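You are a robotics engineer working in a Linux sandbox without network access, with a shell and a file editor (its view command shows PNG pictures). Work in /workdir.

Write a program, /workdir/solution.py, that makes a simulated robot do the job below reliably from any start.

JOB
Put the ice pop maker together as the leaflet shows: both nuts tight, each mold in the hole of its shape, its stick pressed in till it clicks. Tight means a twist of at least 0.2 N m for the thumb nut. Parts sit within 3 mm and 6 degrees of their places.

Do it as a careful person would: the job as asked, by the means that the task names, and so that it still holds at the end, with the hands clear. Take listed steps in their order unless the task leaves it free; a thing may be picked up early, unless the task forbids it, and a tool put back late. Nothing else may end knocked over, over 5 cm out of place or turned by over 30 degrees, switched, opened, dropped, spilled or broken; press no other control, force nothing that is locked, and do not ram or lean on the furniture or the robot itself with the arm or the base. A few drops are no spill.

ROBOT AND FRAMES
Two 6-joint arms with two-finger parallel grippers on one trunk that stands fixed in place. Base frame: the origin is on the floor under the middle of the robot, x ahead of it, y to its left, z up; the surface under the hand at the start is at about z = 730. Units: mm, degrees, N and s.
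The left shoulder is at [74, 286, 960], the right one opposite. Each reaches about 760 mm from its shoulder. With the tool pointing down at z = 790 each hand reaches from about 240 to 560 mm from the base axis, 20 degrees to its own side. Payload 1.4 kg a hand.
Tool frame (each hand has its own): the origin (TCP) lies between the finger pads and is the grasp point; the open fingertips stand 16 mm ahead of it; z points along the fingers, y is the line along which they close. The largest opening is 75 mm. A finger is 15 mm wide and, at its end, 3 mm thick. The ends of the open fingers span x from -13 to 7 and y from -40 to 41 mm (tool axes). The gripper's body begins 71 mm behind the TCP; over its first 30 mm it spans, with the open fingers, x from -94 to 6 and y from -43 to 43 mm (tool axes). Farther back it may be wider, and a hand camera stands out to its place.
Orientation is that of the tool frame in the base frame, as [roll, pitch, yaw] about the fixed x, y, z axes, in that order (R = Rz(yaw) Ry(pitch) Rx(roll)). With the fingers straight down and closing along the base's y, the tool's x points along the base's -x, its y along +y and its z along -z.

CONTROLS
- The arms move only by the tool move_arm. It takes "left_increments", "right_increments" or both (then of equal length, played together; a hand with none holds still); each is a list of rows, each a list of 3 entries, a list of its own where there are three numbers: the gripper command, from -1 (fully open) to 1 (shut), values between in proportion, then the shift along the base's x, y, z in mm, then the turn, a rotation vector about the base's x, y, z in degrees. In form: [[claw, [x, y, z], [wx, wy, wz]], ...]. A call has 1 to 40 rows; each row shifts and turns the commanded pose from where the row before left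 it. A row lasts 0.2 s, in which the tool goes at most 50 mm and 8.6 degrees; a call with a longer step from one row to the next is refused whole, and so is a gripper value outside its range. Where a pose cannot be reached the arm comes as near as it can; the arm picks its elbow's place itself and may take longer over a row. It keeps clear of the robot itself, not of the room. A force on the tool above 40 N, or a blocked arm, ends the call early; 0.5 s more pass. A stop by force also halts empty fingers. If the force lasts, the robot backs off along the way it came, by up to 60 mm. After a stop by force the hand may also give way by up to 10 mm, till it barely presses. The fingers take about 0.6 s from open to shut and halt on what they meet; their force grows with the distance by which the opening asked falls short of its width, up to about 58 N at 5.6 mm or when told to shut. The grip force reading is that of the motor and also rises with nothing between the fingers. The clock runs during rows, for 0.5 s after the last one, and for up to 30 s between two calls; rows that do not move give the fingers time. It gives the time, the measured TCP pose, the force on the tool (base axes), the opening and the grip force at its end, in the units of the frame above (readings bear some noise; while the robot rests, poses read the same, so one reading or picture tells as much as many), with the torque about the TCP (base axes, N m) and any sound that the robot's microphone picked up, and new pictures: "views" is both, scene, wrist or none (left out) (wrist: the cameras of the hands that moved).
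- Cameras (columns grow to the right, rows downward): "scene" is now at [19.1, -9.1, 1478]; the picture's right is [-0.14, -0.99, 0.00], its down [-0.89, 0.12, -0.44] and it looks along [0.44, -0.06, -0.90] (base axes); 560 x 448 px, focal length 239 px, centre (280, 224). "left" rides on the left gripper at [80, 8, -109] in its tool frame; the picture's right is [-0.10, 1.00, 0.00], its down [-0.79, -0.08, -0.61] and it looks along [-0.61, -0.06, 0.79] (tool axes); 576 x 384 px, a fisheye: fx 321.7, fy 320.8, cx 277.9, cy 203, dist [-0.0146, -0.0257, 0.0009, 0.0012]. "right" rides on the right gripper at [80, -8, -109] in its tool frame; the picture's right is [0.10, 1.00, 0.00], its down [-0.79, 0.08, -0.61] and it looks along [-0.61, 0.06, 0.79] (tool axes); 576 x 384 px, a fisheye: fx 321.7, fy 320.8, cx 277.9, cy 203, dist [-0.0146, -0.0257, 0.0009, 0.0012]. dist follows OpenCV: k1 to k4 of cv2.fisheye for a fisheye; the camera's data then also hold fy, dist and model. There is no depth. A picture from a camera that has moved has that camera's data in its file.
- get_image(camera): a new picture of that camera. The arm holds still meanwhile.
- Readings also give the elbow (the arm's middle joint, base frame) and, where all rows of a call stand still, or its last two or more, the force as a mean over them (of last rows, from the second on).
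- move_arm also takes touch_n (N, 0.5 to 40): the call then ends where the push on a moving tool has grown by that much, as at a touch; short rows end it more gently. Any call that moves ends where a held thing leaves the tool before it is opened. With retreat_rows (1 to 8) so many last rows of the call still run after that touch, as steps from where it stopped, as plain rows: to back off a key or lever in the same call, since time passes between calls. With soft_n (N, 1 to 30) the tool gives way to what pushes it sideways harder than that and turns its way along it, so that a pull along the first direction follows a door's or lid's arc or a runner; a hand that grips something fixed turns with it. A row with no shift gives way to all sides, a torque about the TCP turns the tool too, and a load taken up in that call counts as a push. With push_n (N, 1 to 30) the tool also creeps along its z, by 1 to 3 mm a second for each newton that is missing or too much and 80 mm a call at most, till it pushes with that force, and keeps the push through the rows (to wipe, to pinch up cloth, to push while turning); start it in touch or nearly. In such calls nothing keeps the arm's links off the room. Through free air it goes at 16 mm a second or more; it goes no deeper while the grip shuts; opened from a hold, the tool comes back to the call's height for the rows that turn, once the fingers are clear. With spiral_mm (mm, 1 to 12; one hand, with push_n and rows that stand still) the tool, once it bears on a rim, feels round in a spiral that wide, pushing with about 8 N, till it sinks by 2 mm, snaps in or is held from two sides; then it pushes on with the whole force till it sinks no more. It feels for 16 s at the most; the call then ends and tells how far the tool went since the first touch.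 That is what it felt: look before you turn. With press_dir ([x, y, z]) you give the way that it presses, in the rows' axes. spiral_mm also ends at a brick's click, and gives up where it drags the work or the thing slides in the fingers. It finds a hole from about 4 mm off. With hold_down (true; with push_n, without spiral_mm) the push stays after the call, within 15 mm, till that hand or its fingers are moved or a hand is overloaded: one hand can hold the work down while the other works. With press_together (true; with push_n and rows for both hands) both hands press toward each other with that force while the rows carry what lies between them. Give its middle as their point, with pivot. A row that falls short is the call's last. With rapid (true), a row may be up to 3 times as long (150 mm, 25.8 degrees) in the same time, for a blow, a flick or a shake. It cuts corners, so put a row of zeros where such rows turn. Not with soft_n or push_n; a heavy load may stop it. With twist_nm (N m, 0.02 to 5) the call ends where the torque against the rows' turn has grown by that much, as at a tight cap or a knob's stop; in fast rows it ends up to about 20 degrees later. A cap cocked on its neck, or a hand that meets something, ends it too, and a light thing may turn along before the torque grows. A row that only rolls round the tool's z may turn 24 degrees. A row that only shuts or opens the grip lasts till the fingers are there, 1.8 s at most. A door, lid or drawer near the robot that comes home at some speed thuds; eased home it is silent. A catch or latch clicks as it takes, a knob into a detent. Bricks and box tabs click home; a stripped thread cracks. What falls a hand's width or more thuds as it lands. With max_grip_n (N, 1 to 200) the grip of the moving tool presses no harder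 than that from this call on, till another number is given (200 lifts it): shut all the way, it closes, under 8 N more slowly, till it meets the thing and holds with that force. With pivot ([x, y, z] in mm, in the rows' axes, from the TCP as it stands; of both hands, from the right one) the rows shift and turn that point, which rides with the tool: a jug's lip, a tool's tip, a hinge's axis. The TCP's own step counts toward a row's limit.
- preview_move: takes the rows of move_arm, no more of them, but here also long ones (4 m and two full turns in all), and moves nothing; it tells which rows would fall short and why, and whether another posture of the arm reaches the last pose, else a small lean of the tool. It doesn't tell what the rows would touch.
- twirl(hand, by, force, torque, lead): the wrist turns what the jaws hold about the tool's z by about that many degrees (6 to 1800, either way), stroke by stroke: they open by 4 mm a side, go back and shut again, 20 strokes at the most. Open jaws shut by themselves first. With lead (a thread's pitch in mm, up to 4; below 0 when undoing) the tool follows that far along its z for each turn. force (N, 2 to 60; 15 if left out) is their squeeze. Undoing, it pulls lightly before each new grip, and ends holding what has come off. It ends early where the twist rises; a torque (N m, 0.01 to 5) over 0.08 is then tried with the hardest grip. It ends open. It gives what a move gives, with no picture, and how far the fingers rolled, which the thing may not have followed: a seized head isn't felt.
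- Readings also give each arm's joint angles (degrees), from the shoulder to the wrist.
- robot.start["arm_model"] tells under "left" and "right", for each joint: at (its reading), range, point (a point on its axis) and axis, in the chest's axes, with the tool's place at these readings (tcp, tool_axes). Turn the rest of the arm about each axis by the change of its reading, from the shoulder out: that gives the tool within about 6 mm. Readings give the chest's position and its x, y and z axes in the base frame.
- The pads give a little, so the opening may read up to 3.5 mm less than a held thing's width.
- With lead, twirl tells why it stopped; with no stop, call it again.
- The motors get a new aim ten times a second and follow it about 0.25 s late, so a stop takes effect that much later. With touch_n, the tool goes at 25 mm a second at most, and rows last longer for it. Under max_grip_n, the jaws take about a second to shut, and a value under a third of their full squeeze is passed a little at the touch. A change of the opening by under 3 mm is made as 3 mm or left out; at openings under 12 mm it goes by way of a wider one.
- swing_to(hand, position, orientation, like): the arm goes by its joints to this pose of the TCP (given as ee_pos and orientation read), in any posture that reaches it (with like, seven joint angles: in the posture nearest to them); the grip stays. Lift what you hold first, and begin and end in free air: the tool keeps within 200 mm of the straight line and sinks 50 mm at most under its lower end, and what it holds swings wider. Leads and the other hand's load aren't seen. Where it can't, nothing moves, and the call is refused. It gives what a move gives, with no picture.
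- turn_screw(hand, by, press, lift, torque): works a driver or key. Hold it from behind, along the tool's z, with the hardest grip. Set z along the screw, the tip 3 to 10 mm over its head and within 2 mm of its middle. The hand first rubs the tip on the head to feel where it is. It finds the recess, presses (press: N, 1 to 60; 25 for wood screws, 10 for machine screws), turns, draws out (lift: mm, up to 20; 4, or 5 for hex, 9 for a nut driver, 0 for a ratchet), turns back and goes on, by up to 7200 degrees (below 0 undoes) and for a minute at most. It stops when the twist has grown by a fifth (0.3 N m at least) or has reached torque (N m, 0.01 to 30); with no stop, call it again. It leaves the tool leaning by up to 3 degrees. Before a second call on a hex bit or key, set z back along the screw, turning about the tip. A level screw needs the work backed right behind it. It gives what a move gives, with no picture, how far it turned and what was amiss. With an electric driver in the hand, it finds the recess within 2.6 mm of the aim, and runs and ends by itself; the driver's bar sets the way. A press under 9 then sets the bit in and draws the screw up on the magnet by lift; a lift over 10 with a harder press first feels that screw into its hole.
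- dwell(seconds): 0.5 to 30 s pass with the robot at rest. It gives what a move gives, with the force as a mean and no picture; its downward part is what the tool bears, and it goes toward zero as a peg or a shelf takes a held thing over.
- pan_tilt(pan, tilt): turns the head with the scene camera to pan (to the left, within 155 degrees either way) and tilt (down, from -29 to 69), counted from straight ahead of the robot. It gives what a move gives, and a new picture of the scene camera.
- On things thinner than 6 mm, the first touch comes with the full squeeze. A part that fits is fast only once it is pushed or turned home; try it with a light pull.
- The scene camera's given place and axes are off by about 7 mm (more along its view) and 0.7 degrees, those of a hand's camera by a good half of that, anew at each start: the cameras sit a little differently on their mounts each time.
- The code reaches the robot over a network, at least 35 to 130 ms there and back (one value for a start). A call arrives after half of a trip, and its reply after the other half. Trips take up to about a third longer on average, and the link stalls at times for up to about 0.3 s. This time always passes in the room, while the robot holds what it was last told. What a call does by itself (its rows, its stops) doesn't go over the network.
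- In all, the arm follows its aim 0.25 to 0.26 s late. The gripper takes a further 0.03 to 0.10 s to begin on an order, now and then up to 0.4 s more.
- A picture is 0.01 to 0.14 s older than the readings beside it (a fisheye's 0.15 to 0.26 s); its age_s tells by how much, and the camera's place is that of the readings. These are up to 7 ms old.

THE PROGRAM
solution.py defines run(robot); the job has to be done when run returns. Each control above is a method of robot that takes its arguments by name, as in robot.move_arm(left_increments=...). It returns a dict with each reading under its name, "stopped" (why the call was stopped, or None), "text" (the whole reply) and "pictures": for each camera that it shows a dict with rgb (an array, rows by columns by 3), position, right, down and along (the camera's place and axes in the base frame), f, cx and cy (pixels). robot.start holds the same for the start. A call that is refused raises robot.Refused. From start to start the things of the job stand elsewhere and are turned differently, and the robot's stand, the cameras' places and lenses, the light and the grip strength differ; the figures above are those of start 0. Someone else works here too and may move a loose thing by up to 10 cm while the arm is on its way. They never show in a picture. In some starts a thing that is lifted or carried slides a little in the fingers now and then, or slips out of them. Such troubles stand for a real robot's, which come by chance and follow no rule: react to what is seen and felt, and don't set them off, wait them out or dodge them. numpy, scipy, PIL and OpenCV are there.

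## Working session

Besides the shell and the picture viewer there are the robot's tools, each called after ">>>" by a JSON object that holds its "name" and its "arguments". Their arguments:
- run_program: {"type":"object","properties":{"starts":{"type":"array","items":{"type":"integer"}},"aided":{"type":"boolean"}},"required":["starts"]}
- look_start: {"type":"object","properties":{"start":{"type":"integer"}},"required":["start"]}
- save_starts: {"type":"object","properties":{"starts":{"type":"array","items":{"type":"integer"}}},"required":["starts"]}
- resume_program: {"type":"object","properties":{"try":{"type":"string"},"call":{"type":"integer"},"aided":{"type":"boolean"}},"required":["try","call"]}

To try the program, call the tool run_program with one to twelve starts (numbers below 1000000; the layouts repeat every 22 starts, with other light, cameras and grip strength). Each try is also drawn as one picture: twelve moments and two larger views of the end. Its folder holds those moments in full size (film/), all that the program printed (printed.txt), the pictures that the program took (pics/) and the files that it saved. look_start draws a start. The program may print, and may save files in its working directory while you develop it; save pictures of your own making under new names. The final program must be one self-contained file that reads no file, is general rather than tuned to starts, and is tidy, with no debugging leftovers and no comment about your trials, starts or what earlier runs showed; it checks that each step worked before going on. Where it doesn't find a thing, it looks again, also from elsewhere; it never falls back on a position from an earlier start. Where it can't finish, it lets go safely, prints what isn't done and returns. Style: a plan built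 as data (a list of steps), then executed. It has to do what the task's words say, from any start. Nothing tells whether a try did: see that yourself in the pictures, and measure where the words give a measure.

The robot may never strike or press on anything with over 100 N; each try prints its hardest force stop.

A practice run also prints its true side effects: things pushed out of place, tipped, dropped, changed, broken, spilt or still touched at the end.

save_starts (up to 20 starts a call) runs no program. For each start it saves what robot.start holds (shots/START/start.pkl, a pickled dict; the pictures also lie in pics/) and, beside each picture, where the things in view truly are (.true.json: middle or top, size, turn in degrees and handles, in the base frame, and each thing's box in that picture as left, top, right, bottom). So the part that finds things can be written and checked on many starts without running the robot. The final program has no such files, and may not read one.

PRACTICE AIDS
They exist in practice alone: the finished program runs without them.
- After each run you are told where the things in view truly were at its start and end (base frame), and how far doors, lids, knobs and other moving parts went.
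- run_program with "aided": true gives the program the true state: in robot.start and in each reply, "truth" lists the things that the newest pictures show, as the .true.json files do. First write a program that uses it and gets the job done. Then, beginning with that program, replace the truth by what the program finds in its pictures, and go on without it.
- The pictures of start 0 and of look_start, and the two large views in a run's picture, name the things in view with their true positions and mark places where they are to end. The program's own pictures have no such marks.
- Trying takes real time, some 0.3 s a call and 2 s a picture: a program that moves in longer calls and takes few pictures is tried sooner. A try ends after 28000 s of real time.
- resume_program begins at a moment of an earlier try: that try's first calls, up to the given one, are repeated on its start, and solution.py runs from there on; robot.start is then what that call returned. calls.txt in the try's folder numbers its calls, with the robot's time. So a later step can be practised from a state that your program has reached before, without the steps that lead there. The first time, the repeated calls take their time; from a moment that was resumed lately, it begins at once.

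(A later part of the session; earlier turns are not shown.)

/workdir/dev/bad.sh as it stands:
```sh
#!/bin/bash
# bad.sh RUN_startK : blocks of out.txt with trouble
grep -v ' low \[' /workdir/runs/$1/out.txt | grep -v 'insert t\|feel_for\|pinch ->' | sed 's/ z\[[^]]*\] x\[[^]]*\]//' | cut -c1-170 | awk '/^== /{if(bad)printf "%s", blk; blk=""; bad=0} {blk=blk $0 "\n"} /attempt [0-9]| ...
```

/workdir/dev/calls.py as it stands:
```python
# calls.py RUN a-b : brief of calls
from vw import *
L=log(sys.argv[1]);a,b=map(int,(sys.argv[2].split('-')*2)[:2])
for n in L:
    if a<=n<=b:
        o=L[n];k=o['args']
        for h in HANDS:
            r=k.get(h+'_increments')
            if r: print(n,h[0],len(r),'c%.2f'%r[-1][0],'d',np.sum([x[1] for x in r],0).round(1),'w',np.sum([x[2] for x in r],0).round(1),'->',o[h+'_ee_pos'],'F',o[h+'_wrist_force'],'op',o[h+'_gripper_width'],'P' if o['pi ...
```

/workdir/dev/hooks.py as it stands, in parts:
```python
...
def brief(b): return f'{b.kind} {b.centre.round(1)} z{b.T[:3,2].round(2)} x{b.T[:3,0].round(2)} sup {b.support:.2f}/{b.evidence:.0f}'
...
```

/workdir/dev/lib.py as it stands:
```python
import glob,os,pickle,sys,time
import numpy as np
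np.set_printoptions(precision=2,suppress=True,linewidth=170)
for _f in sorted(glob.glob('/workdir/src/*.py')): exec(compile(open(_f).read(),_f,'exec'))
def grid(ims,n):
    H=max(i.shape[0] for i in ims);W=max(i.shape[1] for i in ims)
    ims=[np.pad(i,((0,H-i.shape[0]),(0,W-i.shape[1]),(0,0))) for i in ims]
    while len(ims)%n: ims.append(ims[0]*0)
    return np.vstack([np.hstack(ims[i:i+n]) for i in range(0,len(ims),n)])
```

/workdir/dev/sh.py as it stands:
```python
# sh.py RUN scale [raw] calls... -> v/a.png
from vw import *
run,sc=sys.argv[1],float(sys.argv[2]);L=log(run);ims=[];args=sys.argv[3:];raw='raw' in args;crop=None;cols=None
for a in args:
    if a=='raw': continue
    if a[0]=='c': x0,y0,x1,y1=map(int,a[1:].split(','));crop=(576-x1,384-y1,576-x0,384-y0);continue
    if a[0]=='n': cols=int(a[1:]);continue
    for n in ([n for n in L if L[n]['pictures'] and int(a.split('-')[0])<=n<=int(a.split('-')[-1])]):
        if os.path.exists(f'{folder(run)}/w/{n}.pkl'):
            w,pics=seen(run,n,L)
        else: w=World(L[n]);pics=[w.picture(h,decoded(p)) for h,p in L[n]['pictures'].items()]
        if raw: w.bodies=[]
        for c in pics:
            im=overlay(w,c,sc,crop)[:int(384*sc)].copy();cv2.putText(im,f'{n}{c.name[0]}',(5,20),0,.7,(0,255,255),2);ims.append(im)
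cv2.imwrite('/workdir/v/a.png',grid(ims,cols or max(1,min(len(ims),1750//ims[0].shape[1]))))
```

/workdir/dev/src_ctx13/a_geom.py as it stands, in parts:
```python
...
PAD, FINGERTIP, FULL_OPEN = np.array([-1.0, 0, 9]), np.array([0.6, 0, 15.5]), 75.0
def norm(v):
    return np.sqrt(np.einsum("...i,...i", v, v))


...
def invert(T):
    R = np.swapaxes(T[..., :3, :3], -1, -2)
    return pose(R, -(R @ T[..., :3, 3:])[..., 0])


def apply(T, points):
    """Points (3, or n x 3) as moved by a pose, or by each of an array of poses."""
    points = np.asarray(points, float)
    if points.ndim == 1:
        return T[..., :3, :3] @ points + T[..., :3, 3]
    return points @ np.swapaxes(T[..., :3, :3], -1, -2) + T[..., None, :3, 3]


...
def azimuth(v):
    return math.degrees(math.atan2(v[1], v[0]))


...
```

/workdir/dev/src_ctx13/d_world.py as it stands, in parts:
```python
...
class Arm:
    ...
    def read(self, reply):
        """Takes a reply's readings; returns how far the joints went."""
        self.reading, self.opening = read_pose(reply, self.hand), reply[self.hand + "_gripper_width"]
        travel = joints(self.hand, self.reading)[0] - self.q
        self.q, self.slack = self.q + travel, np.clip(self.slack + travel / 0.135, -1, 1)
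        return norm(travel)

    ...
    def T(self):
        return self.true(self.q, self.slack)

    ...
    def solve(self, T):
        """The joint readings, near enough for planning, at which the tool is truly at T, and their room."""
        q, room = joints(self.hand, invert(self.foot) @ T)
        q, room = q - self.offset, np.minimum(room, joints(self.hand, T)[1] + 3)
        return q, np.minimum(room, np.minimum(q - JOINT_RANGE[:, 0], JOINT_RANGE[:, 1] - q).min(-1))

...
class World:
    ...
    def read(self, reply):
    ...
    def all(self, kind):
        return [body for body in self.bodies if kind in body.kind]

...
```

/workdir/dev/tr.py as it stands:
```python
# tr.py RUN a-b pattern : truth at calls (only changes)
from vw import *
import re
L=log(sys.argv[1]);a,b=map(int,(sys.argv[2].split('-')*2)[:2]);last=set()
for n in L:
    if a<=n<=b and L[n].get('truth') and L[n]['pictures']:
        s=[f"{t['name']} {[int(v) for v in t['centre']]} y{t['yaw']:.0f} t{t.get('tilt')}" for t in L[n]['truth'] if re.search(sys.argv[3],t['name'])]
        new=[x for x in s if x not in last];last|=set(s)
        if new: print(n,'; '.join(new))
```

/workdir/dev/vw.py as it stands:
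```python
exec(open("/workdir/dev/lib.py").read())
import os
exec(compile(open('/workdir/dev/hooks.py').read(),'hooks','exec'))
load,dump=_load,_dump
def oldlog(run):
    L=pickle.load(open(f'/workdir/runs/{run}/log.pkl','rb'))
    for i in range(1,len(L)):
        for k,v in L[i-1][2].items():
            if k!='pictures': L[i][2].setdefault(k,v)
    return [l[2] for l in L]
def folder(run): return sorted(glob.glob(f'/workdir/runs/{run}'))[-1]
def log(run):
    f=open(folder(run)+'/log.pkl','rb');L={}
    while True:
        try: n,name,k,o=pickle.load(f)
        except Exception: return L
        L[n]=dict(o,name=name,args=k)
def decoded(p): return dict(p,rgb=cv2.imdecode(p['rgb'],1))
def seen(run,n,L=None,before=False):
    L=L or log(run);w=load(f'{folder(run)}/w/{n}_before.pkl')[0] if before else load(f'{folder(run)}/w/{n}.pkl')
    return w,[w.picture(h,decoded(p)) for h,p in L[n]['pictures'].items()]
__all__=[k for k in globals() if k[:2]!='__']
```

```bash
cd /workdir; cd dev; python3 calls.py 038_start30 188-275 | cut -c1-150
```

```text
188 r 1 c1.00 d [0. 0. 0.] w [0. 0. 0.] -> [353.1, -362.6, 786.4] F [1.0, -0.1, -1.2] op 25.5 P  
189 r 35 c1.00 d [102.7 290.2  89.7] w [-30.   12.2 215.5] -> [457.1, -74.8, 879.4] F [-3.0, -1.8, -0.2] op 25.5   
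190 r 1 c1.00 d [0. 0. 0.] w [0. 0. 0.] -> [456.7, -74.2, 879.4] F [0.2, -0.3, 0.0] op 25.5 P  
191 r 4 c1.00 d [ -0.7   3.  -12.5] w [ 0.8 -0.2  0.4] -> [457.6, -69.8, 868.7] F [0.0, -0.3, 0.2] op 25.5   
192 r 2 c1.00 d [ 2.2 -3.  -0.2] w [ 0.5 -0.3 -0.3] -> [458.3, -71.5, 865.2] F [1.7, 0.9, -0.1] op 25.5   
193 r 2 c1.00 d [-0.6 -2.4  1.6] w [-0.2  0.1 -0.5] -> [457.1, -74.6, 863.9] F [-0.7, -0.2, -0.6] op 25.5   
194 r 2 c1.00 d [-2.4  2.   1. ] w [-0.5 -0.1  0.4] -> [456.5, -73.1, 864.6] F [1.3, 0.6, -0.6] op 25.5   
195 r 2 c1.00 d [0.1 1.  1.1] w [-0.2 -0.3  0.5] -> [455.0, -72.4, 865.3] F [0.4, 0.0, -0.7] op 25.5   
196 r 5 c1.00 d [ 3.4 -1.4 -9. ] w [ 0.5  0.1 -0.3] -> [459.9, -71.7, 862.6] F [0.2, 0.6, 1.4] op 25.5   
197 r 12 c1.00 d [ 3.5 -2.   0. ] w [0. 0. 0.] -> [461.5, -73.9, 862.7] F [-0.9, -0.8, -0.3] op 25.5   
198 r 12 c1.00 d [ 1.3 -0.8  0. ] w [0. 0. 0.] -> [462.7, -75.5, 862.2] F [-4.7, -3.4, -0.2] op 25.5   
199 r 12 c1.00 d [ 1.3 -0.8  0. ] w [0. 0. 0.] -> [464.3, -76.9, 862.3] F [-1.0, -1.0, 0.2] op 25.5   
200 r 12 c1.00 d [ 1.3 -0.8  0. ] w [0. 0. 0.] -> [465.5, -76.5, 862.2] F [-4.9, -4.3, 0.0] op 25.5   
201 r 12 c1.00 d [ 1.3 -0.8  0. ] w [0. 0. 0.] -> [467.9, -78.1, 862.1] F [-2.3, -1.9, -0.8] op 25.5   
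202 r 3 c1.00 d [-8.7  5.   0. ] w [0. 0. 0.] -> [463.2, -73.5, 863.0] F [3.8, 1.5, 1.6] op 25.5   
203 r 5 c1.00 d [ 0.  0. 10.] w [0. 0. 0.] -> [460.1, -75.1, 865.8] F [0.0, -0.3, -1.1] op 25.5   
204 r 3 c1.00 d [-5.6  2.9  4.7] w [ 0.4  0.8 -0. ] -> [453.9, -71.8, 870.2] F [-0.2, -0.9, -0.1] op 25.5   
205 r 1 c1.00 d [0. 0. 0.] w [0. 0. 0.] -> [453.9, -71.8, 870.2] F [0.1, -0.4, 0.4] op 25.5 P  
206 r 3 c1.00 d [ 5.4 -1.4 -3.9] w [ 0.2 -1.  -0.1] -> [458.3, -70.5, 870.5] F [-0.9, -0.2, 0.1] op 25.5   
207 r 2 c1.00 d [ 1.7 -2.1 -3.4] w [-0.4 -0.2 -0. ] -> [461.5, -71.6, 870.0] F [0.3, 1.3, 0.4] op 25.5   
208 r 2 c1.00 d [-2.7  0.9 -1. ] w [0.1 0.6 0.2] -> [458.3, -71.9, 867.1] F [-0.1, 0.5, 0.3] op 25.5   
209 r 2 c1.00 d [-1.3 -0.6 -0.4] w [-0.4  0.2  0.1] -> [457.1, -72.3, 866.6] F [-1.2, -1.1, 0.7] op 25.5   
210 r 2 c1.00 d [1.  0.7 0.8] w [ 0.1 -0.4 -0.3] -> [457.4, -72.2, 865.4] F [1.0, 0.9, 0.2] op 25.5   
211 r 2 c1.00 d [-1.2 -0.1  1.2] w [-0.1  0.3 -0.1] -> [456.4, -73.2, 865.9] F [-3.7, -3.5, -0.7] op 25.5   
212 r 5 c1.00 d [ 0.7  1.3 -9.7] w [-0.1 -0.   0.4] -> [458.4, -70.9, 862.5] F [0.6, -0.4, 1.3] op 25.5   
213 r 12 c1.00 d [ 3.5 -2.   0. ] w [0. 0. 0.] -> [461.0, -71.7, 862.3] F [-1.2, 0.0, 0.3] op 25.5   
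214 r 12 c1.00 d [ 1.3 -0.8  0. ] w [0. 0. 0.] -> [461.1, -74.2, 862.2] F [-2.3, -0.9, 0.2] op 25.5   
215 r 12 c1.00 d [ 1.3 -0.8  0. ] w [0. 0. 0.] -> [462.1, -74.8, 862.1] F [-2.2, -1.4, 0.6] op 25.5   
216 r 12 c1.00 d [ 1.3 -0.8  0. ] w [0. 0. 0.] -> [460.1, -77.6, 862.0] F [-3.5, -2.0, 0.2] op 25.5   
217 r 12 c1.00 d [ 1.3 -0.8  0. ] w [0. 0. 0.] -> [461.9, -76.7, 862.2] F [-2.5, -1.1, 0.0] op 25.5   
218 r 3 c1.00 d [-8.7  5.   0. ] w [0. 0. 0.] -> [461.8, -71.4, 862.5] F [1.6, 1.1, 2.1] op 25.5   
219 r 5 c1.00 d [ 0.   0.  11.1] w [0. 0. 0.] -> [457.7, -73.5, 865.5] F [-0.6, 0.2, -0.4] op 25.5   
220 r 2 c1.00 d [ 0.1 -1.   5.7] w [ 1.2  0.  -0.4] -> [457.3, -72.8, 872.1] F [2.4, 1.7, 0.3] op 25.5   
221 r 2 c1.00 d [ 0.9 -1.9  0.6] w [-0.6 -0.4  0.3] -> [457.4, -72.9, 871.8] F [-1.4, -1.1, -0.6] op 25.5   
222 r 2 c1.00 d [ 0.5 -1.5  0.6] w [-0.4 -0.2  0.2] -> [457.7, -74.8, 872.9] F [0.6, 0.9, 0.0] op 25.5   
223 r 1 c1.00 d [0. 0. 0.] w [0. 0. 0.] -> [457.7, -74.8, 872.9] F [0.0, 1.2, -1.2] op 25.5 P  
224 r 3 c1.00 d [-0.6  5.5 -5.2] w [ 0.8 -0.7  0.1] -> [458.6, -71.0, 870.2] F [-2.5, -2.5, 0.7] op 25.5   
225 r 2 c1.00 d [-1.3  0.7 -4.4] w [-0.   0.5  0. ] -> [458.7, -70.4, 869.0] F [0.3, -0.6, 0.4] op 25.5   
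226 r 2 c1.00 d [-3.  -1.3 -3.5] w [-0.5  0.9  0. ] -> [455.8, -71.1, 865.2] F [3.7, 2.7, -0.3] op 25.5   
227 r 2 c1.00 d [ 0.7 -3.1  1.1] w [-0.1  0.1 -0.3] -> [454.2, -74.2, 863.1] F [-4.1, -2.8, -0.3] op 25.5   
228 r 2 c1.00 d [4.1 0.8 4.1] w [ 0.2 -1.  -0.1] -> [457.2, -72.7, 867.1] F [-0.8, -1.2, -0.3] op 25.5   
229 r 2 c1.00 d [1.  0.2 0. ] w [ 0.6 -0.1 -0. ] -> [458.9, -72.1, 867.1] F [0.6, -0.1, -0.5] op 25.5   
230 r 4 c1.00 d [-0.3  0.2 -6.1] w [0.3 0.2 0.1] -> [459.0, -72.4, 862.9] F [0.5, 1.3, 0.0] op 25.5   
231 r 5 c1.00 d [-2.7  1.7 -8.9] w [-0.9  0.4  0.4] -> [458.5, -70.5, 862.4] F [-0.6, 0.1, 2.6] op 25.5   
232 r 12 c1.00 d [ 3.5 -2.   0. ] w [0. 0. 0.] -> [459.8, -72.2, 862.0] F [-1.8, -0.9, 2.7] op 25.5   
233 r 12 c1.00 d [ 1.3 -0.8  0. ] w [0. 0. 0.] -> [461.0, -73.5, 862.0] F [-3.4, -1.8, 1.4] op 25.5   
234 r 12 c1.00 d [ 1.3 -0.8  0. ] w [0. 0. 0.] -> [462.6, -73.0, 861.9] F [-5.6, -3.5, 1.6] op 25.5   
235 r 12 c1.00 d [ 1.3 -0.8  0. ] w [0. 0. 0.] -> [464.2, -74.3, 861.9] F [-2.8, -0.9, 2.3] op 25.5   
236 r 12 c1.00 d [ 1.3 -0.8  0. ] w [0. 0. 0.] -> [463.4, -75.5, 862.3] F [-1.3, -0.8, 1.6] op 25.5   
237 r 3 c1.00 d [-8.7  5.   0. ] w [0. 0. 0.] -> [461.5, -69.7, 862.5] F [1.1, 1.3, 4.2] op 25.5   
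238 r 7 c1.00 d [ 0.   0.  15.9] w [0. 0. 0.] -> [457.2, -72.6, 866.5] F [-3.2, -2.1, 0.1] op 25.5   
239 r 2 c1.00 d [-1.  -1.6  4.7] w [ 0.6  0.2 -0.6] -> [456.1, -72.8, 868.6] F [0.5, -0.2, 0.2] op 25.5   
240 r 2 c1.00 d [ 1.5 -1.8  1.9] w [-0.1 -0.4 -0.2] -> [456.6, -74.0, 870.6] F [1.0, 0.2, -0.9] op 25.5   
241 r 1 c1.00 d [0. 0. 0.] w [0. 0. 0.] -> [456.6, -74.0, 870.6] F [1.3, 0.3, -0.8] op 25.5 P  
242 r 3 c1.00 d [ 2.2  1.1 -6.1] w [0.8 0.3 0.3] -> [458.8, -72.3, 869.9] F [-0.5, 0.0, 0.8] op 25.5   
243 r 2 c1.00 d [ 0.4 -0.8 -4.1] w [-0.5  0.1  0.3] -> [460.1, -72.8, 868.4] F [-0.2, -0.1, 0.6] op 25.5   
244 r 3 c1.00 d [-5.1  0.5 -3.6] w [-0.9  0.8 -0.1] -> [456.6, -73.0, 864.6] F [-0.9, -1.8, 0.0] op 25.5   
245 r 2 c1.00 d [1.4 2.  3.6] w [ 0.3 -0.7  0.5] -> [457.0, -71.6, 865.3] F [0.3, -0.2, -0.3] op 25.5   
246 r 2 c1.00 d [ 1.4 -0.8  1.9] w [ 0.3 -0.2 -0.1] -> [456.8, -72.6, 865.7] F [-1.3, -1.2, -0.5] op 25.5   
247 r 2 c1.00 d [ 2.2 -0.1  1.5] w [ 0.3 -0.5 -0.2] -> [458.7, -72.3, 866.3] F [1.0, 0.7, -0.3] op 25.5   
248 r 5 c1.00 d [-0.1 -0.4 -8.5] w [-0.1  0.3 -0.2] -> [460.3, -71.5, 863.4] F [-1.1, 0.3, -0.3] op 25.5   
249 r 12 c1.00 d [ 3.5 -2.   0. ] w [0. 0. 0.] -> [462.6, -74.6, 862.5] F [-1.7, -0.7, 0.8] op 25.5   
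250 r 12 c1.00 d [ 1.3 -0.8  0. ] w [0. 0. 0.] -> [464.4, -76.4, 862.4] F [-3.5, -2.6, -0.1] op 25.5   
251 r 12 c1.00 d [ 1.3 -0.8  0. ] w [0. 0. 0.] -> [464.3, -75.9, 862.6] F [-2.5, -1.3, 0.0] op 25.5   
252 r 12 c1.00 d [ 1.3 -0.8  0. ] w [0. 0. 0.] -> [466.5, -77.1, 862.3] F [-2.0, -1.0, 0.7] op 25.5   
253 r 12 c1.00 d [ 1.3 -0.8  0. ] w [0. 0. 0.] -> [468.9, -77.5, 862.5] F [-1.7, -0.7, -0.2] op 25.5   
254 r 3 c1.00 d [-8.7  5.   0. ] w [0. 0. 0.] -> [465.7, -73.4, 862.7] F [1.2, 0.0, 1.1] op 25.5   
255 r 5 c1.00 d [ 0.  0. 10.] w [0. 0. 0.] -> [460.2, -74.8, 865.0] F [-0.1, -0.8, -0.1] op 25.5   
256 r 3 c1.00 d [-6.4  1.2  4.3] w [0.2 0.9 0.1] -> [454.2, -73.5, 870.1] F [-2.8, -1.9, -0.5] op 25.5   
257 r 1 c1.00 d [0. 0. 0.] w [0. 0. 0.] -> [453.5, -72.9, 870.1] F [0.5, -0.1, -0.9] op 25.5 P  
258 r 3 c1.00 d [ 7.2 -4.  -2.2] w [-0.4 -1.6 -0.1] -> [459.3, -74.1, 870.8] F [1.3, 0.7, -0.4] op 25.5   
259 r 3 c1.00 d [ 0.5 -1.7 -5.9] w [-0.9  0.1  0.2] -> [461.3, -75.9, 869.0] F [-0.7, -1.0, -0.9] op 25.5   
260 r 3 c1.00 d [-4.9  2.2 -2.9] w [-0.1  0.9 -0. ] -> [457.9, -74.3, 866.2] F [0.8, 0.1, -0.3] op 25.5   
261 r 2 c1.00 d [-0.7 -1.3  0.6] w [ 0.2  0.3 -0.4] -> [457.5, -75.1, 866.0] F [1.2, 0.4, 0.2] op 25.5   
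262 r 2 c1.00 d [ 0.9 -0.1  1.1] w [ 0.2 -0.1  0.2] -> [456.9, -76.4, 865.8] F [-0.6, -0.3, -0.4] op 25.4   
263 r 5 c1.00 d [ 1.8  1.1 -8.5] w [ 0.1 -0.1  0.3] -> [459.3, -74.5, 862.2] F [-0.8, 0.6, 1.5] op 25.4   
264 r 12 c1.00 d [ 3.5 -2.   0. ] w [0. 0. 0.] -> [462.3, -75.7, 862.1] F [-1.8, -0.7, 0.8] op 25.4   
265 r 12 c1.00 d [ 1.3 -0.8  0. ] w [0. 0. 0.] -> [463.7, -77.6, 862.0] F [-3.0, -1.7, -0.5] op 25.4   
266 r 12 c1.00 d [ 1.3 -0.8  0. ] w [0. 0. 0.] -> [463.9, -79.0, 861.8] F [-2.4, -1.5, 0.0] op 25.4   
267 r 12 c1.00 d [ 1.3 -0.8  0. ] w [0. 0. 0.] -> [464.3, -80.0, 861.7] F [-2.1, -1.1, 1.1] op 25.4   
268 r 12 c1.00 d [ 1.3 -0.8  0. ] w [0. 0. 0.] -> [461.5, -80.3, 856.0] F [-2.3, -1.9, 0.7] op 25.4   
269 r 3 c1.00 d [-8.7  5.   0. ] w [0. 0. 0.] -> [458.8, -77.2, 856.1] F [1.8, 1.0, 0.1] op 25.4   
270 r 4 c1.00 d [ 1.4  1.  -5.6] w [-0.  0. -0.] -> [458.9, -76.8, 855.5] F [-0.3, -0.9, 0.9] op 25.4   
271 r 3 c1.00 d [ 2.  -0.6 -3.1] w [ 0.3  0.1 -0.1] -> [459.3, -77.3, 855.3] F [-1.4, -1.3, 3.3] op 25.4   
272 r 29 c1.00 d [-1.8  6.3  2.9] w [   6.7    7.8 -220.3] -> [456.4, -71.7, 854.5] F [3.7, 1.5, 1.8] op 25.4   
273 r 2 c1.00 d [0. 0. 0.] w [0. 0. 0.] -> [456.9, -72.4, 854.1] F [0.0, -0.6, 2.3] op 25.4   
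274 r 2 c-0.07 d [0. 0. 0.] w [0. 0. 0.] -> [459.7, -70.7, 852.3] F [0.6, 0.2, 0.7] op 40.4   
275 r 16 c-0.07 d [-2.3 -0.6  2.4] w [ -8.4  -6.3 224. ] -> [457.3, -70.0, 851.3] F [3.9, 4.0, 0.4] op 40.4   
```

```bash
cd /workdir/runs; python3 - <<'EOF'
import re,glob,collections
S=collections.defaultdict(list)
for r in sorted(glob.glob('03[0-8]_*')):
    try: t=open(r+'/out.txt').read()
    except: continue
    for blk in t.split('== ')[1:]:
        h=blk.split('\n')[0].split()
        for m in re.finditer(r'feel_for -> (\S+)',blk):
            S[h[-2] if h[-2] not in('mold','stick') else h[-3]+h[-2]].append(float(m[1])<0)
print({k:(sum(v),len(v)) for k,v in S.items()})
EOF
cd ../dev; cat > t96.py <<'EOF'
from vw import *
import re
S=collections.defaultdict(list)
for run in sorted(os.listdir('../runs')):
    if run<'037': continue
    L=log(run);t=open(folder(run)+'/out.txt').read()
    for blk in t.split('== ')[1:]:
        h=blk.split('\n')[0].split()
        for m in re.finditer(r'\[(\d+)\] feel_for -> (\S+)',blk):
            n=int(m[1]);k=0
            rows=lambda n:len([v for kk,v in L[n]['args'].items() if 'increments' in kk][0])
            while rows(n-1-k)==12:k+=1
            S[h[-2]].append(str(k) if float(m[2])<0 else '-')
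    del L
for k,v in S.items(): print(k,''.join(v))
EOF
python3 t96.py; python3 sh.py 038_start27 2 c170,100,410,290 n4 416 499 514 530 546
```

```text
{'stand': (61, 110), 'plate': (16, 21), 'nut': (19, 67), 'roundmold': (40, 40), 'squaremold': (34, 36), 'flatmold': (29, 33), 'roundstick': (31, 32), 'squarestick': (29, 34), 'sticks': (3, 3), 'flatstick': (4, 6)}
stand 115111-1-111--1---1111-1-11-4---------------131
plate 21-11-
nut 15-----21--------------5-1--1----5-2---4
mold 2111-111111111151111111121111111111111111111
stick 414551111-1-15-5154113124311--115--11
sticks 1
```

View /workdir/v/a.png

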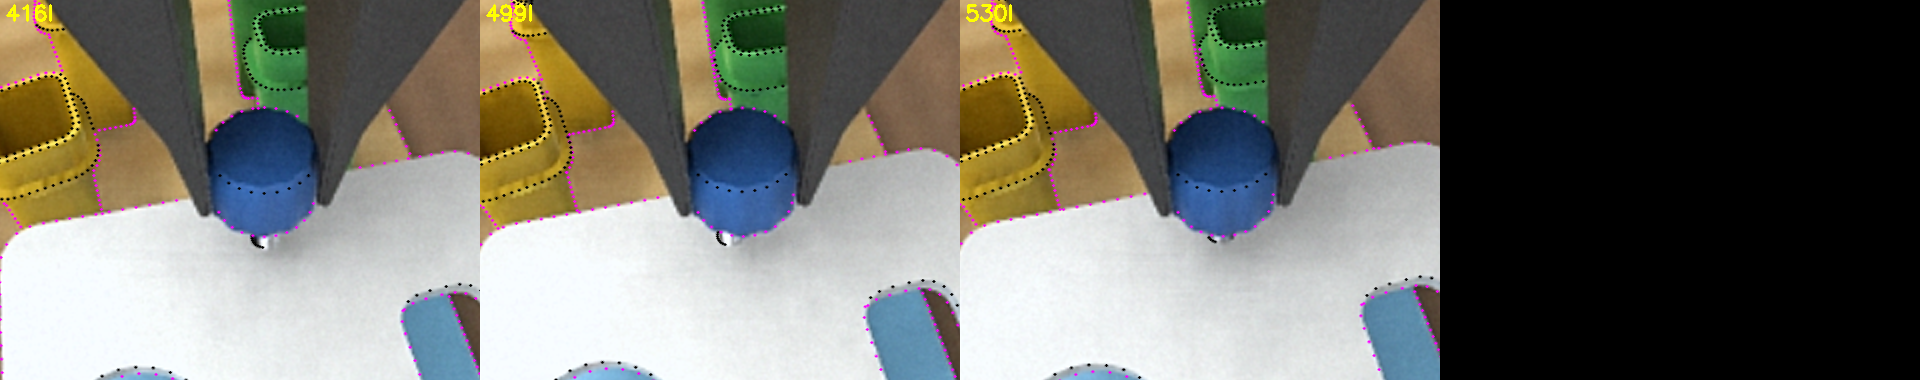

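```bash
cd /workdir/dev; ./bad.sh 038_start42 | head -60; ./bad.sh 038_start24; ./bad.sh 038_start26; cat x23.py
```

```text
== [34] t=107.3 cpu=54 place left stand #0
  [34] pinch stand at [ 339. -499.  782.] right w12 z56 t15 c0.0 exit [ 0.  0. 25.]
  [43] take -> sup 0.76/70 off plan [-2.   0.7 -2.3 -0.  -1.4  0.4]
place left stand, attempt 1: the stand does not go in
== [122] t=288.3 cpu=60 place left stand #1
place left stand, attempt 2: the stand does not go in
== [219] t=460.4 cpu=62 place left stand #2
place left stand, attempt 3: the stand does not go in
  [319] lay_aside stand [388.9   2.2 862.1] sup 0.64/77
  [319] put_down stand [258. -21. 730.] [0. 0. 1.]
  [327] put_down -> stand [264.1 -20.7 774.4] sup 0.76/109
== [352] t=684.5 cpu=69 place left stand #3
  [352] pinch stand at [ 434. -499.  781.] right w12 z56 t0 c0.3 exit [ 0.  0. 55.]
  [364] take -> sup 0.76/59 off plan [-4.2  0.6  0.6  0.  -1.8  0.6]
  [397] insert -> [6.1 0.3 0.9]
place left stand, attempt 4: the stand does not sit in its place
== [81] t=200.2 cpu=47 place right stand #0
  [81] pinch stand at [ 535. -447.  782.] right w12 z56 t15 c0.1 exit [ 0.  0. 25.]
  [94] take -> sup 0.83/68 off plan [-4.   0.9 -1.1 -0.5 -1.2  0.6]
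  [105] insert -> [0.4 2.6 0.2]
place right stand, attempt 1: the stand does not sit in its place
== [934] t=1800.5 cpu=169 plug near flat stick #0
  [934] pinch flat stick at [ 490. -307.  799.] right w11 z82 t15 c0.5 exit [ 0.  0. 70.]
plug near flat stick, attempt 1: the right hand does not get to the flat stick
  [944] find_again flat stick [ 490.2 -307.1  799.4] sup 0.81/70
== [954] t=1839.7 cpu=171 plug near flat stick #1
  [954] pinch flat stick at [ 490. -307.  799.] right w11 z82 t15 c0.9 exit [ 0.  0. 70.]
plug near flat stick, attempt 2: the right hand does not get to the flat stick
  [966] find_again flat stick [ 490.4 -307.5  799.5] sup 0.85/66
== [976] t=1881.6 cpu=173 plug near flat stick #2
  [976] pinch flat stick at [ 489. -308.  799.] right w11 z82 t15 c0.6 exit [ 0.  0. 70.]
plug near flat stick, attempt 3: the right hand does not get to the flat stick
  [988] find_again flat stick [ 488.6 -307.9  799.1] sup 0.85/66
== [998] t=1922.9 cpu=175 plug near flat stick #3
  [998] pinch flat stick at [ 489. -309.  799.] right w11 z82 t15 c0.7 exit [ 0.  0. 70.]
plug near flat stick, attempt 4: the right hand does not get to the flat stick
  [1010] find_again flat stick [ 488.5 -308.9  799.3] sup 0.86/66
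== [1020] t=1965.2 cpu=176 plug near flat stick #4
  [1020] pinch flat stick at [ 489. -309.  799.] right w11 z91 t15 c1.0 exit [ 0.  0. 70.]
plug near flat stick, attempt 5: the right hand does not get to the flat stick
  [1032] find_again flat stick [ 488.5 -308.9  799.3] sup 0.86/64
@guarded
def run(robot):
    job=resumed(robot,'030_start16',808)
    for k in range(5):
        step=[s for s in PLAN if s.kind=='square stick' and s not in job.done][0]
        if job.attempt(step,k): break
    checkpoint(job,'end')
```

```bash
cd /workdir/dev; ./bad.sh 038_start40; ./bad.sh 038_start32; ./bad.sh 038_start30
```

```text
== [602] t=1223.0 cpu=116 plug far flat stick #0
  [602] pinch flat stick at [ 465. -220.  800.] right w21 z98 t46 c1.4 exit [ 0.  0. 70.]
  [615] take -> sup 0.77/117 off plan [ 0.4  0.8  0.1 -0.7 -0.1 -0.3]
  [671] stopped: stopped in row 5 (right hand): the arm was blocked; the commanded pose is now the measured one
  [672] drive -> flat stick depth 33 force 16 clicked False
  [684] stopped: stopped in row 5 (right hand): the arm was blocked; the commanded pose is now the measured one
  [685] drive -> flat stick depth 26 force 14 clicked False
  [685] insert -> [ 2.3 17.1  0.4]
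  [689] set_in -> [ 1.3 17.6  1.1] sup 0.81/80
  [689] pressing -> left t16 w27.0
  [709] drive -> flat stick depth 32 force 16 clicked False
plug far flat stick, attempt 1: the flat stick does not click
== [712] t=1418.6 cpu=139 plug far flat stick #1
  [712] pressing -> left t14 w27.0
  [726] stopped: stopped in row 5 (left hand): the arm was blocked (hand on something outside); the commanded pose is now the measured one
  [727] drive -> flat stick depth 20 force 29 clicked False
plug far flat stick, attempt 2: the flat stick does not click
== [730] t=1447.1 cpu=140 plug near round stick #0
  [730] pinch round stick at [ 245. -213.  763.] right w3 z10 t2 c1.4 exit [ 0.  0. 25.]
  [0] way_out (1, array([ 0.,  0., 25.]))
  [744] take -> sup 0.80/102 off plan [-1.9  0.8 -1.7  0.4 -1.   0.6]
  [744] hand_over [ 397.  -94. 1052.]
  [746] pinch round stick at [ 394.  -92. 1043.] left w11 z82 t85 c0.3 exit None
plug near round stick, attempt 1: the left hand does not get to the round stick
== [757] t=1514.2 cpu=157 plug near round stick #1
  [757] hand_over [ 451.   43. 1046.]
  [760] pinch round stick at [ 448.   43. 1040.] left w11 z82 t90 c0.4 exit None
plug near round stick, attempt 2: the left hand does not get to the round stick
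== [770] t=1546.3 cpu=162 plug near round stick #2
  [770] hand_over [ 370.  -37. 1026.]
  [773] pinch round stick at [ 366.  -36. 1014.] left w11 z91 t92 c0.7 exit None
plug near round stick, attempt 3: the left hand does not get to the round stick
  [783] lay_aside round stick [ 365.2  -38.8 1015.3] sup 0.84/61
  [783] put_down round stick [310. -47. 767.] [ 0.  -1.  -0.2]
  [791] put_down -> round stick [ 308.5 -103.7  752.4] sup 0.84/131
== [911] t=1819.2 cpu=218 plug far flat stick #2
  [911] pressing -> left t12 w27.0
  [930] stopped: stopped in row 4 (left hand): the arm was blocked (hand on something outside); the commanded pose is now the measured one
  [931] drive -> flat stick depth 20 force 29 clicked False
plug far flat stick, attempt 3: the flat stick does not click
== [26] t=60.6 cpu=34 place left stand #0
  [26] pinch stand at [ 388. -443.  782.] right w12 z56 t15 c0.0 exit [ 0.  0. 25.]
  [35] take -> sup 0.83/72 off plan [-3.7  0.4  1.1 -0.8 -3.8 -0.8]
place left stand, attempt 1: the right hand finds no free way
== [749] t=1426.3 cpu=129 plug near square stick #0
  [749] pinch square stick at [ 465. -395.  761.] right w10 z40 t83 c5.3 askew exit [  0. -35.  59.]
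  [0] way_out (17, array([ 42., -28.,  59.]))
  [783] take -> sup 0.73/48 off plan [  1.7  -0.5  -4.2 -19.6   3.9  11.9]
  [783] hand_over [424. -53. 924.]
  [785] pinch square stick at [427. -57. 919.] left w11 z82 t57 c0.6 exit None
plug near square stick, attempt 1: the flat stick is not where it was
  [798] find_again flat stick [ 463.6 -273.3  799.9] sup 0.07/52
== [340] t=674.8 cpu=53 screw left nut #0
  [340] pinch nut at [ 433. -309.  748.] right w25 z14 t16 c0.8 exit [ 0.  0. 75.]
  [353] take -> sup 0.66/34 off plan [ 0.1  0.2 -0.6 -1.6  0.  -0.5]
  [353] put_down nut [315.  15. 729.] [0. 0. 1.]
  [362] put_down -> nut [314.8  15.3 738.5] sup 0.74/45
  [362] pinch nut at [315.  15. 738.] left w25 z14 t3 c0.6 exit [ 0.  0. 25.]
screw left nut, attempt 1: the nut is not between the fingers
  [373] find_again nut [314.5  15.6 738.5] sup 0.73/48
  [390] adopt -> nut [304.1 -60.2 739.8] sup 0.85/171 bore 3.7
```

```bash
cd /workdir/dev; cat > t97.py <<'EOF'
# t97.py RUN a-b kind:truthname ... : estimate minus truth at each look
from vw import *
run=sys.argv[1];L=log(run);a,b=map(int,sys.argv[2].split('-'))
for n in range(a,b+1):
    if not os.path.exists(f'{folder(run)}/w/{n}.pkl'): continue
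    w=load(f'{folder(run)}/w/{n}.pkl');s=''
    for k in sys.argv[3:]:
        k,_,name=k.partition(':')
        for x in w.all(k):
            t=min([t for t in L[n].get('truth',[]) if (name or k.split()[-1]) in t['name']],key=lambda t:norm(t['centre']-x.centre),default=None)
            if t and (x.arm or x.evidence>15): s+=f" {x.kind}{'*' if x.arm else ''} {(x.centre-t['centre']).round(1)} y{(azimuth(x.T[:3,0])-t['yaw']+45)%90-45:.1f} {x.support:.2f}/{x.evidence:.0f} |"
    print(n,s)
EOF
python3 t97.py 038_start42 20-410 base stand | awk 'NR<8||NR%3==0' | cut -c1-190; python3 calls.py 038_start26 936-944;  python3 calls.py 038_start40 746-757
```

```text
20 
22 
24  base [-1.1  0.7  0.8] y0.1 0.79/15 |
26 
28  base [-1.4  2.2  0.9] y0.1 0.89/179 | stand [-0.5  1.1 -0.6] y0.3 0.46/34 |
30  base [-1.3  0.9  0.7] y0.1 0.49/51 | stand [-0.7  1.1 -0.4] y0.3 0.47/66 | stand [-0.7  1.3 -0.6] y0.2 0.34/50 |
32  base [-1.1  0.8  0.7] y0.1 0.88/147 | stand [-0.7  1.1 -0.5] y0.1 0.82/28 |
36  base [-1.3  0.9  0.6] y0.1 0.63/51 | stand [-0.8  1.2 -0.2] y0.2 0.83/79 | stand [-0.8  1.3 -0.6] y0.0 0.82/54 |
53  base [-1.4  0.8  0.7] y0.1 0.77/171 | stand* [-2.8  1.5  2.5] y0.8 0.65/72 |
94  base [-1.4  0.7  0.9] y0.2 0.78/175 | stand* [-2.9  1.2  2.5] y2.5 0.75/73 |
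140  base [-1.3  0.6  0.8] y0.2 0.81/212 | stand* [-2.7  4.4  3.2] y7.5 0.64/78 |
188  base [-1.2  0.6  0.8] y0.2 0.80/212 | stand* [-4.   4.4  4.4] y8.3 0.66/77 |
238  base [-1.1  0.6  0.7] y0.2 0.80/214 | stand* [-3.7  4.8  4. ] y9.1 0.63/77 |
288  base [-1.2  0.6  0.8] y0.2 0.80/208 | stand* [-3.7  4.3  3.7] y8.3 0.65/77 |
327  base [-1.4  0.4  0.3] y0.2 0.86/181 | stand [-1.9 -0.7  0.4] y0.4 0.76/109 |
339  base [-1.3  0.7  0.4] y0.1 0.88/262 | stand* [-0.9  1.2  0.8] y-0.3 0.75/71 |
364  base [-1.2  0.7  0.5] y-0.0 0.51/37 | stand* [ 0.3  1.1 -1.1] y-0.5 0.76/59 |
401  base [-1.4  0.3  0.4] y0.2 0.69/248 | stand [ 0.9  0.5 -4.5] y-0.0 0.80/59 |
408  base [-1.3  0.4  0.4] y0.1 0.77/230 | stand [-1.4  1.  -0.3] y-0.0 0.74/15 | stand [ 1.   0.  -3.3] y0.1 0.76/81 |
936 r 1 c0.09 d [0. 0. 0.] w [0. 0. 0.] -> [481.2, -288.8, 883.7] F [-1.0, 0.4, -0.5] op 34.1 P  
937 r 3 c0.09 d [  5.5  -7.4 -21.5] w [-1.3 -0.1 -1.6] -> [489.1, -295.2, 865.1] F [-0.3, 0.1, 0.8] op 34.1   
938 r 2 c0.09 d [ -4.5   0.4 -10.1] w [-0.4  0.8  0.2] -> [484.4, -295.5, 853.7] F [0.6, 0.3, 0.8] op 34.1   
939 r 7 c0.09 d [ -1.6 -10.5 -24.5] w [-0.1  0.4 -0.1] -> [482.9, -304.9, 830.4] F [0.7, -0.2, 0.7] op 34.1   
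940 r 2 c0.09 d [0.1 4.5 1.2] w [0.4 0.3 0.4] -> [481.3, -303.2, 829.5] F [-2.0, -0.6, 0.2] op 34.1   
941 r 2 c0.09 d [4.  2.4 4. ] w [ 0.3 -1.2  0.5] -> [484.1, -301.7, 829.6] F [0.8, -0.6, 0.7] op 34.1   
942 r 2 c0.09 d [-0.6  0.4  2.5] w [-0.1 -0.1 -0.2] -> [484.1, -300.8, 830.4] F [0.3, 0.7, 0.0] op 34.1   
943 r 2 c0.09 d [-0.3 -0.1  1.3] w [-0.1 -0.1 -0.1] -> [483.8, -300.6, 831.2] F [-0.8, -0.4, -0.4] op 34.1   
944 r 14 c0.09 d [-4.7 21.8 85.6] w [ 0.1  0.4 -0.2] -> [478.6, -278.0, 916.8] F [-4.6, -0.6, -1.7] op 34.1   
746 r 1 c1.00 d [0. 0. 0.] w [0. 0. 0.] -> [402.8, -150.9, 1039.9] F [0.1, 0.1, 0.6] op 2.0 P  
747 l 28 c0.09 d [ 188.3 -517.3    4.4] w [  16.3  -90.3 -152.6] -> [366.3, -13.5, 1052.3] F [-0.5, 0.3, -0.4] op 34.3   
748 l 1 c0.09 d [0. 0. 0.] w [0. 0. 0.] -> [366.2, -13.6, 1052.2] F [0.0, -0.1, 1.2] op 34.3 P  
749 l 4 c0.09 d [ -0.1 -28.2   3.7] w [-1.9 -0.  -3.8] -> [365.0, -40.1, 1056.0] F [-0.4, 1.4, 0.4] op 34.3   
750 l 2 c0.09 d [ 4.8 -4.4 -2.1] w [0.3 1.  1. ] -> [369.0, -44.5, 1055.1] F [-1.2, 3.0, 0.7] op 34.3   
751 l 8 c0.09 d [  4.1 -30.2  -1.8] w [-0.4  0.1 -0.4] -> [386.8, -62.3, 1046.3] F [-1.2, 9.1, 0.7] op 34.3   
752 l 3 c0.09 d [  8.3 -17.2  -7.4] w [-2.3 -0.4 -7.2] -> [402.2, -74.3, 1037.8] F [-3.8, 12.8, 1.0] op 34.3   
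753 l 3 c0.09 d [-9.4 -7.4  2.5] w [-0.5  0.  -2. ] -> [402.7, -76.8, 1037.9] F [-1.9, 15.1, -0.2] op 34.3   
754 l 2 c0.09 d [-6.  -3.4  0.8] w [-0.1 -0.7 -1.1] -> [402.4, -77.6, 1038.1] F [0.6, 14.9, -0.4] op 34.3   
755 l 2 c0.09 d [-4.  -1.6  0.5] w [-0.1 -0.4 -1. ] -> [402.2, -77.8, 1038.2] F [1.5, 15.7, -0.1] op 34.3   
756 l 8 c0.09 d [-0.6 12.5 42.8] w [1.1 1.4 1.2] -> [391.3, -70.3, 1056.2] F [2.1, 9.4, -3.3] op 33.9   
757 r 14 c1.00 d [-83.5 -11.8  22.1] w [ 0.1  0.7 -1.7] -> [358.0, -197.2, 1056.2] F [6.7, -11.2, 1.4] op 2.3   
```

```bash
cd /workdir/dev; python3 tr.py 038_start42 36-200 stand | cut -c1-150 | head -20; python3 t97.py 038_start42 40-125 stand; python3 sh.py 038_start42 2 c130,40,450,330 n3 45 53 140
```

```text
36 end stand [340, -500, 782] y-90 t0; end stand [435, -500, 782] y-90 t0
43 end stand [338, -498, 807] y-90 t0
45 end stand [389, 4, 825] y-90 t2
53 end stand [391, 2, 817] y-92 t2
65 end stand [390, 1, 815] y-91 t3
81 end stand [391, 3, 816] y-92 t3
94 end stand [393, 2, 816] y-93 t3
110 end stand [391, 2, 815] y-92 t3
124 end stand [392, 3, 818] y-94 t3
140 end stand [391, 1, 815] y-97 t3
156 end stand [391, -1, 813] y-98 t3
172 end stand [392, 0, 812] y-98 t3
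188 end stand [394, 0, 814] y-98 t3
43  stand* [0.2 0.7 1.3] y0.0 0.76/70 | stand [-0.8  1.3 -0.6] y0.0 0.48/17 |
45  stand* [-2.1  1.2  1.3] y2.4 0.68/69 |
53  stand* [-2.8  1.5  2.5] y0.8 0.65/72 |
65  stand* [-3.1  1.6  3.1] y2.4 0.59/74 |
81  stand* [-3.2  1.8  3.3] y2.8 0.71/77 |
94  stand* [-2.9  1.2  2.5] y2.5 0.75/73 |
110  stand* [-2.6  2.3  2.8] y3.6 0.69/77 |
124  stand* [-3.2  3.6  3.5] y8.1 0.66/78 |
```

View /workdir/v/a.png

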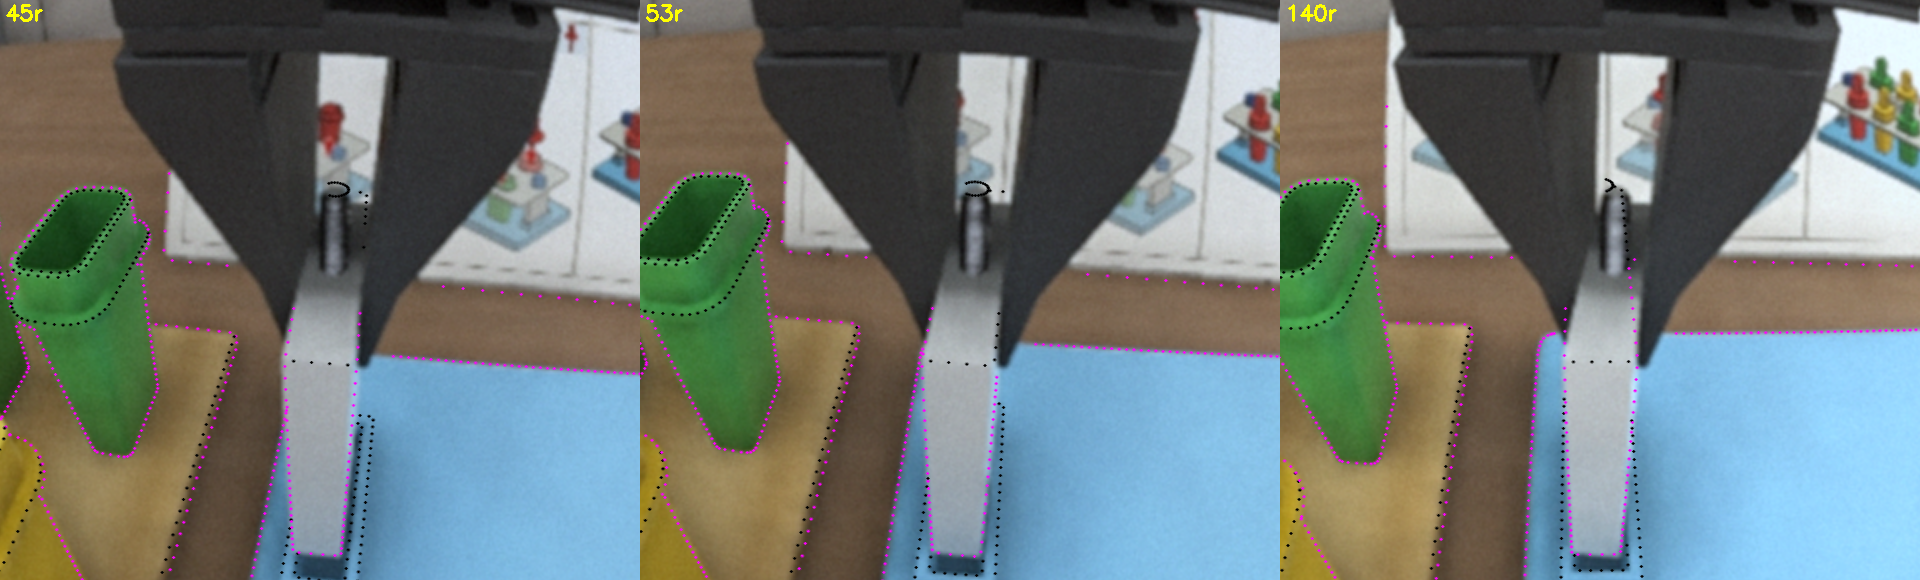

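```bash
cd /workdir/dev; python3 sh.py 038_start40 1.1 n3 746 748 762; python3 tr.py 038_start40 740-800 round | cut -c1-200; cat > t98.py <<'EOF'
from vw import *
run='038_start26';L=log(run)
w=load(f'{folder(run)}/w/936.pkl');a=w.arms['right'];st=[s for s in w.all('flat stick') if not s.home][0]
print(brief(st))
aim=None
for n in range(937,945):
    w.read(L[n]);print(n,a.q.round(2),(invert(st.T)@a.T)[:3,3].round(1),apply(invert(st.T)@a.T,PAD).round(1),a.solve(a.T)[1].round(1),L[n]['text'][-0:][:0])
EOF
python3 t98.py; grep -n "JOINT_RANGE" ../src/a_geom.py
```

```text
744 round mold [396, 51, 797] y51 t0; round mold [484, -80, 797] y-120 t0; round pop stick [243, -224, 785] y-120 t118; round pop stick [484, -80, 834] y-91 t0
746 round pop stick [393, -103, 1043] y-148 t75
760 round pop stick [449, 32, 1039] y-173 t91
773 round pop stick [366, -46, 1014] y-151 t80
786 round pop stick [311, -111, 775] y-86 t103
791 round pop stick [309, -114, 754] y-87 t107
flat stick [ 490.2 -307.1  799.4] z[0. 0. 1.] x[ 0.01  1.   -0.  ] sup 0.81/70
937 [  0.99  41.06  73.73  67.74 105.68  88.65] [ 10.4  -0.5 121.3] [  7.1  -0.5 112.8] 20.3 
938 [  1.05  41.22  76.15  65.81 105.91  88.61] [  9.7   4.1 109.7] [  6.4   4.1 101.2] 22.2 
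939 [ -0.07  42.31  79.77  60.82 106.26  87.66] [ 0.6  5.3 86.3] [-2.7  5.4 77.9] 27.2 
940 [  0.13  42.98  78.87  62.06 106.2   87.85] [ 0.9  6.9 85.2] [-2.4  7.1 76.7] 25.9 
941 [  0.25  42.91  78.92  61.32 105.99  87.45] [ 2.   4.1 85.4] [-1.3  4.2 77. ] 26.7 
942 [  0.37  42.87  78.81  61.5  105.98  87.57] [ 2.9  4.1 86.2] [-0.4  4.2 77.8] 26.5 
943 [  0.39  42.74  78.84  61.61 105.98  87.6 ] [ 3.1  4.4 87. ] [-0.2  4.5 78.6] 26.4 
944 [  3.45  38.56  66.18  79.48 105.9   90.63] [ 25.6  10.1 172.6] [ 22.3  10.2 164.2] 8.5 
31:JOINT_RANGE = np.array([[-148, 173], [-55, 118], [2, 173], [-88, 88], [2, 178], [-118, 118]], float)
155:    room = np.minimum(q - JOINT_RANGE[:, 0], JOINT_RANGE[:, 1] - q).min(-1)
```

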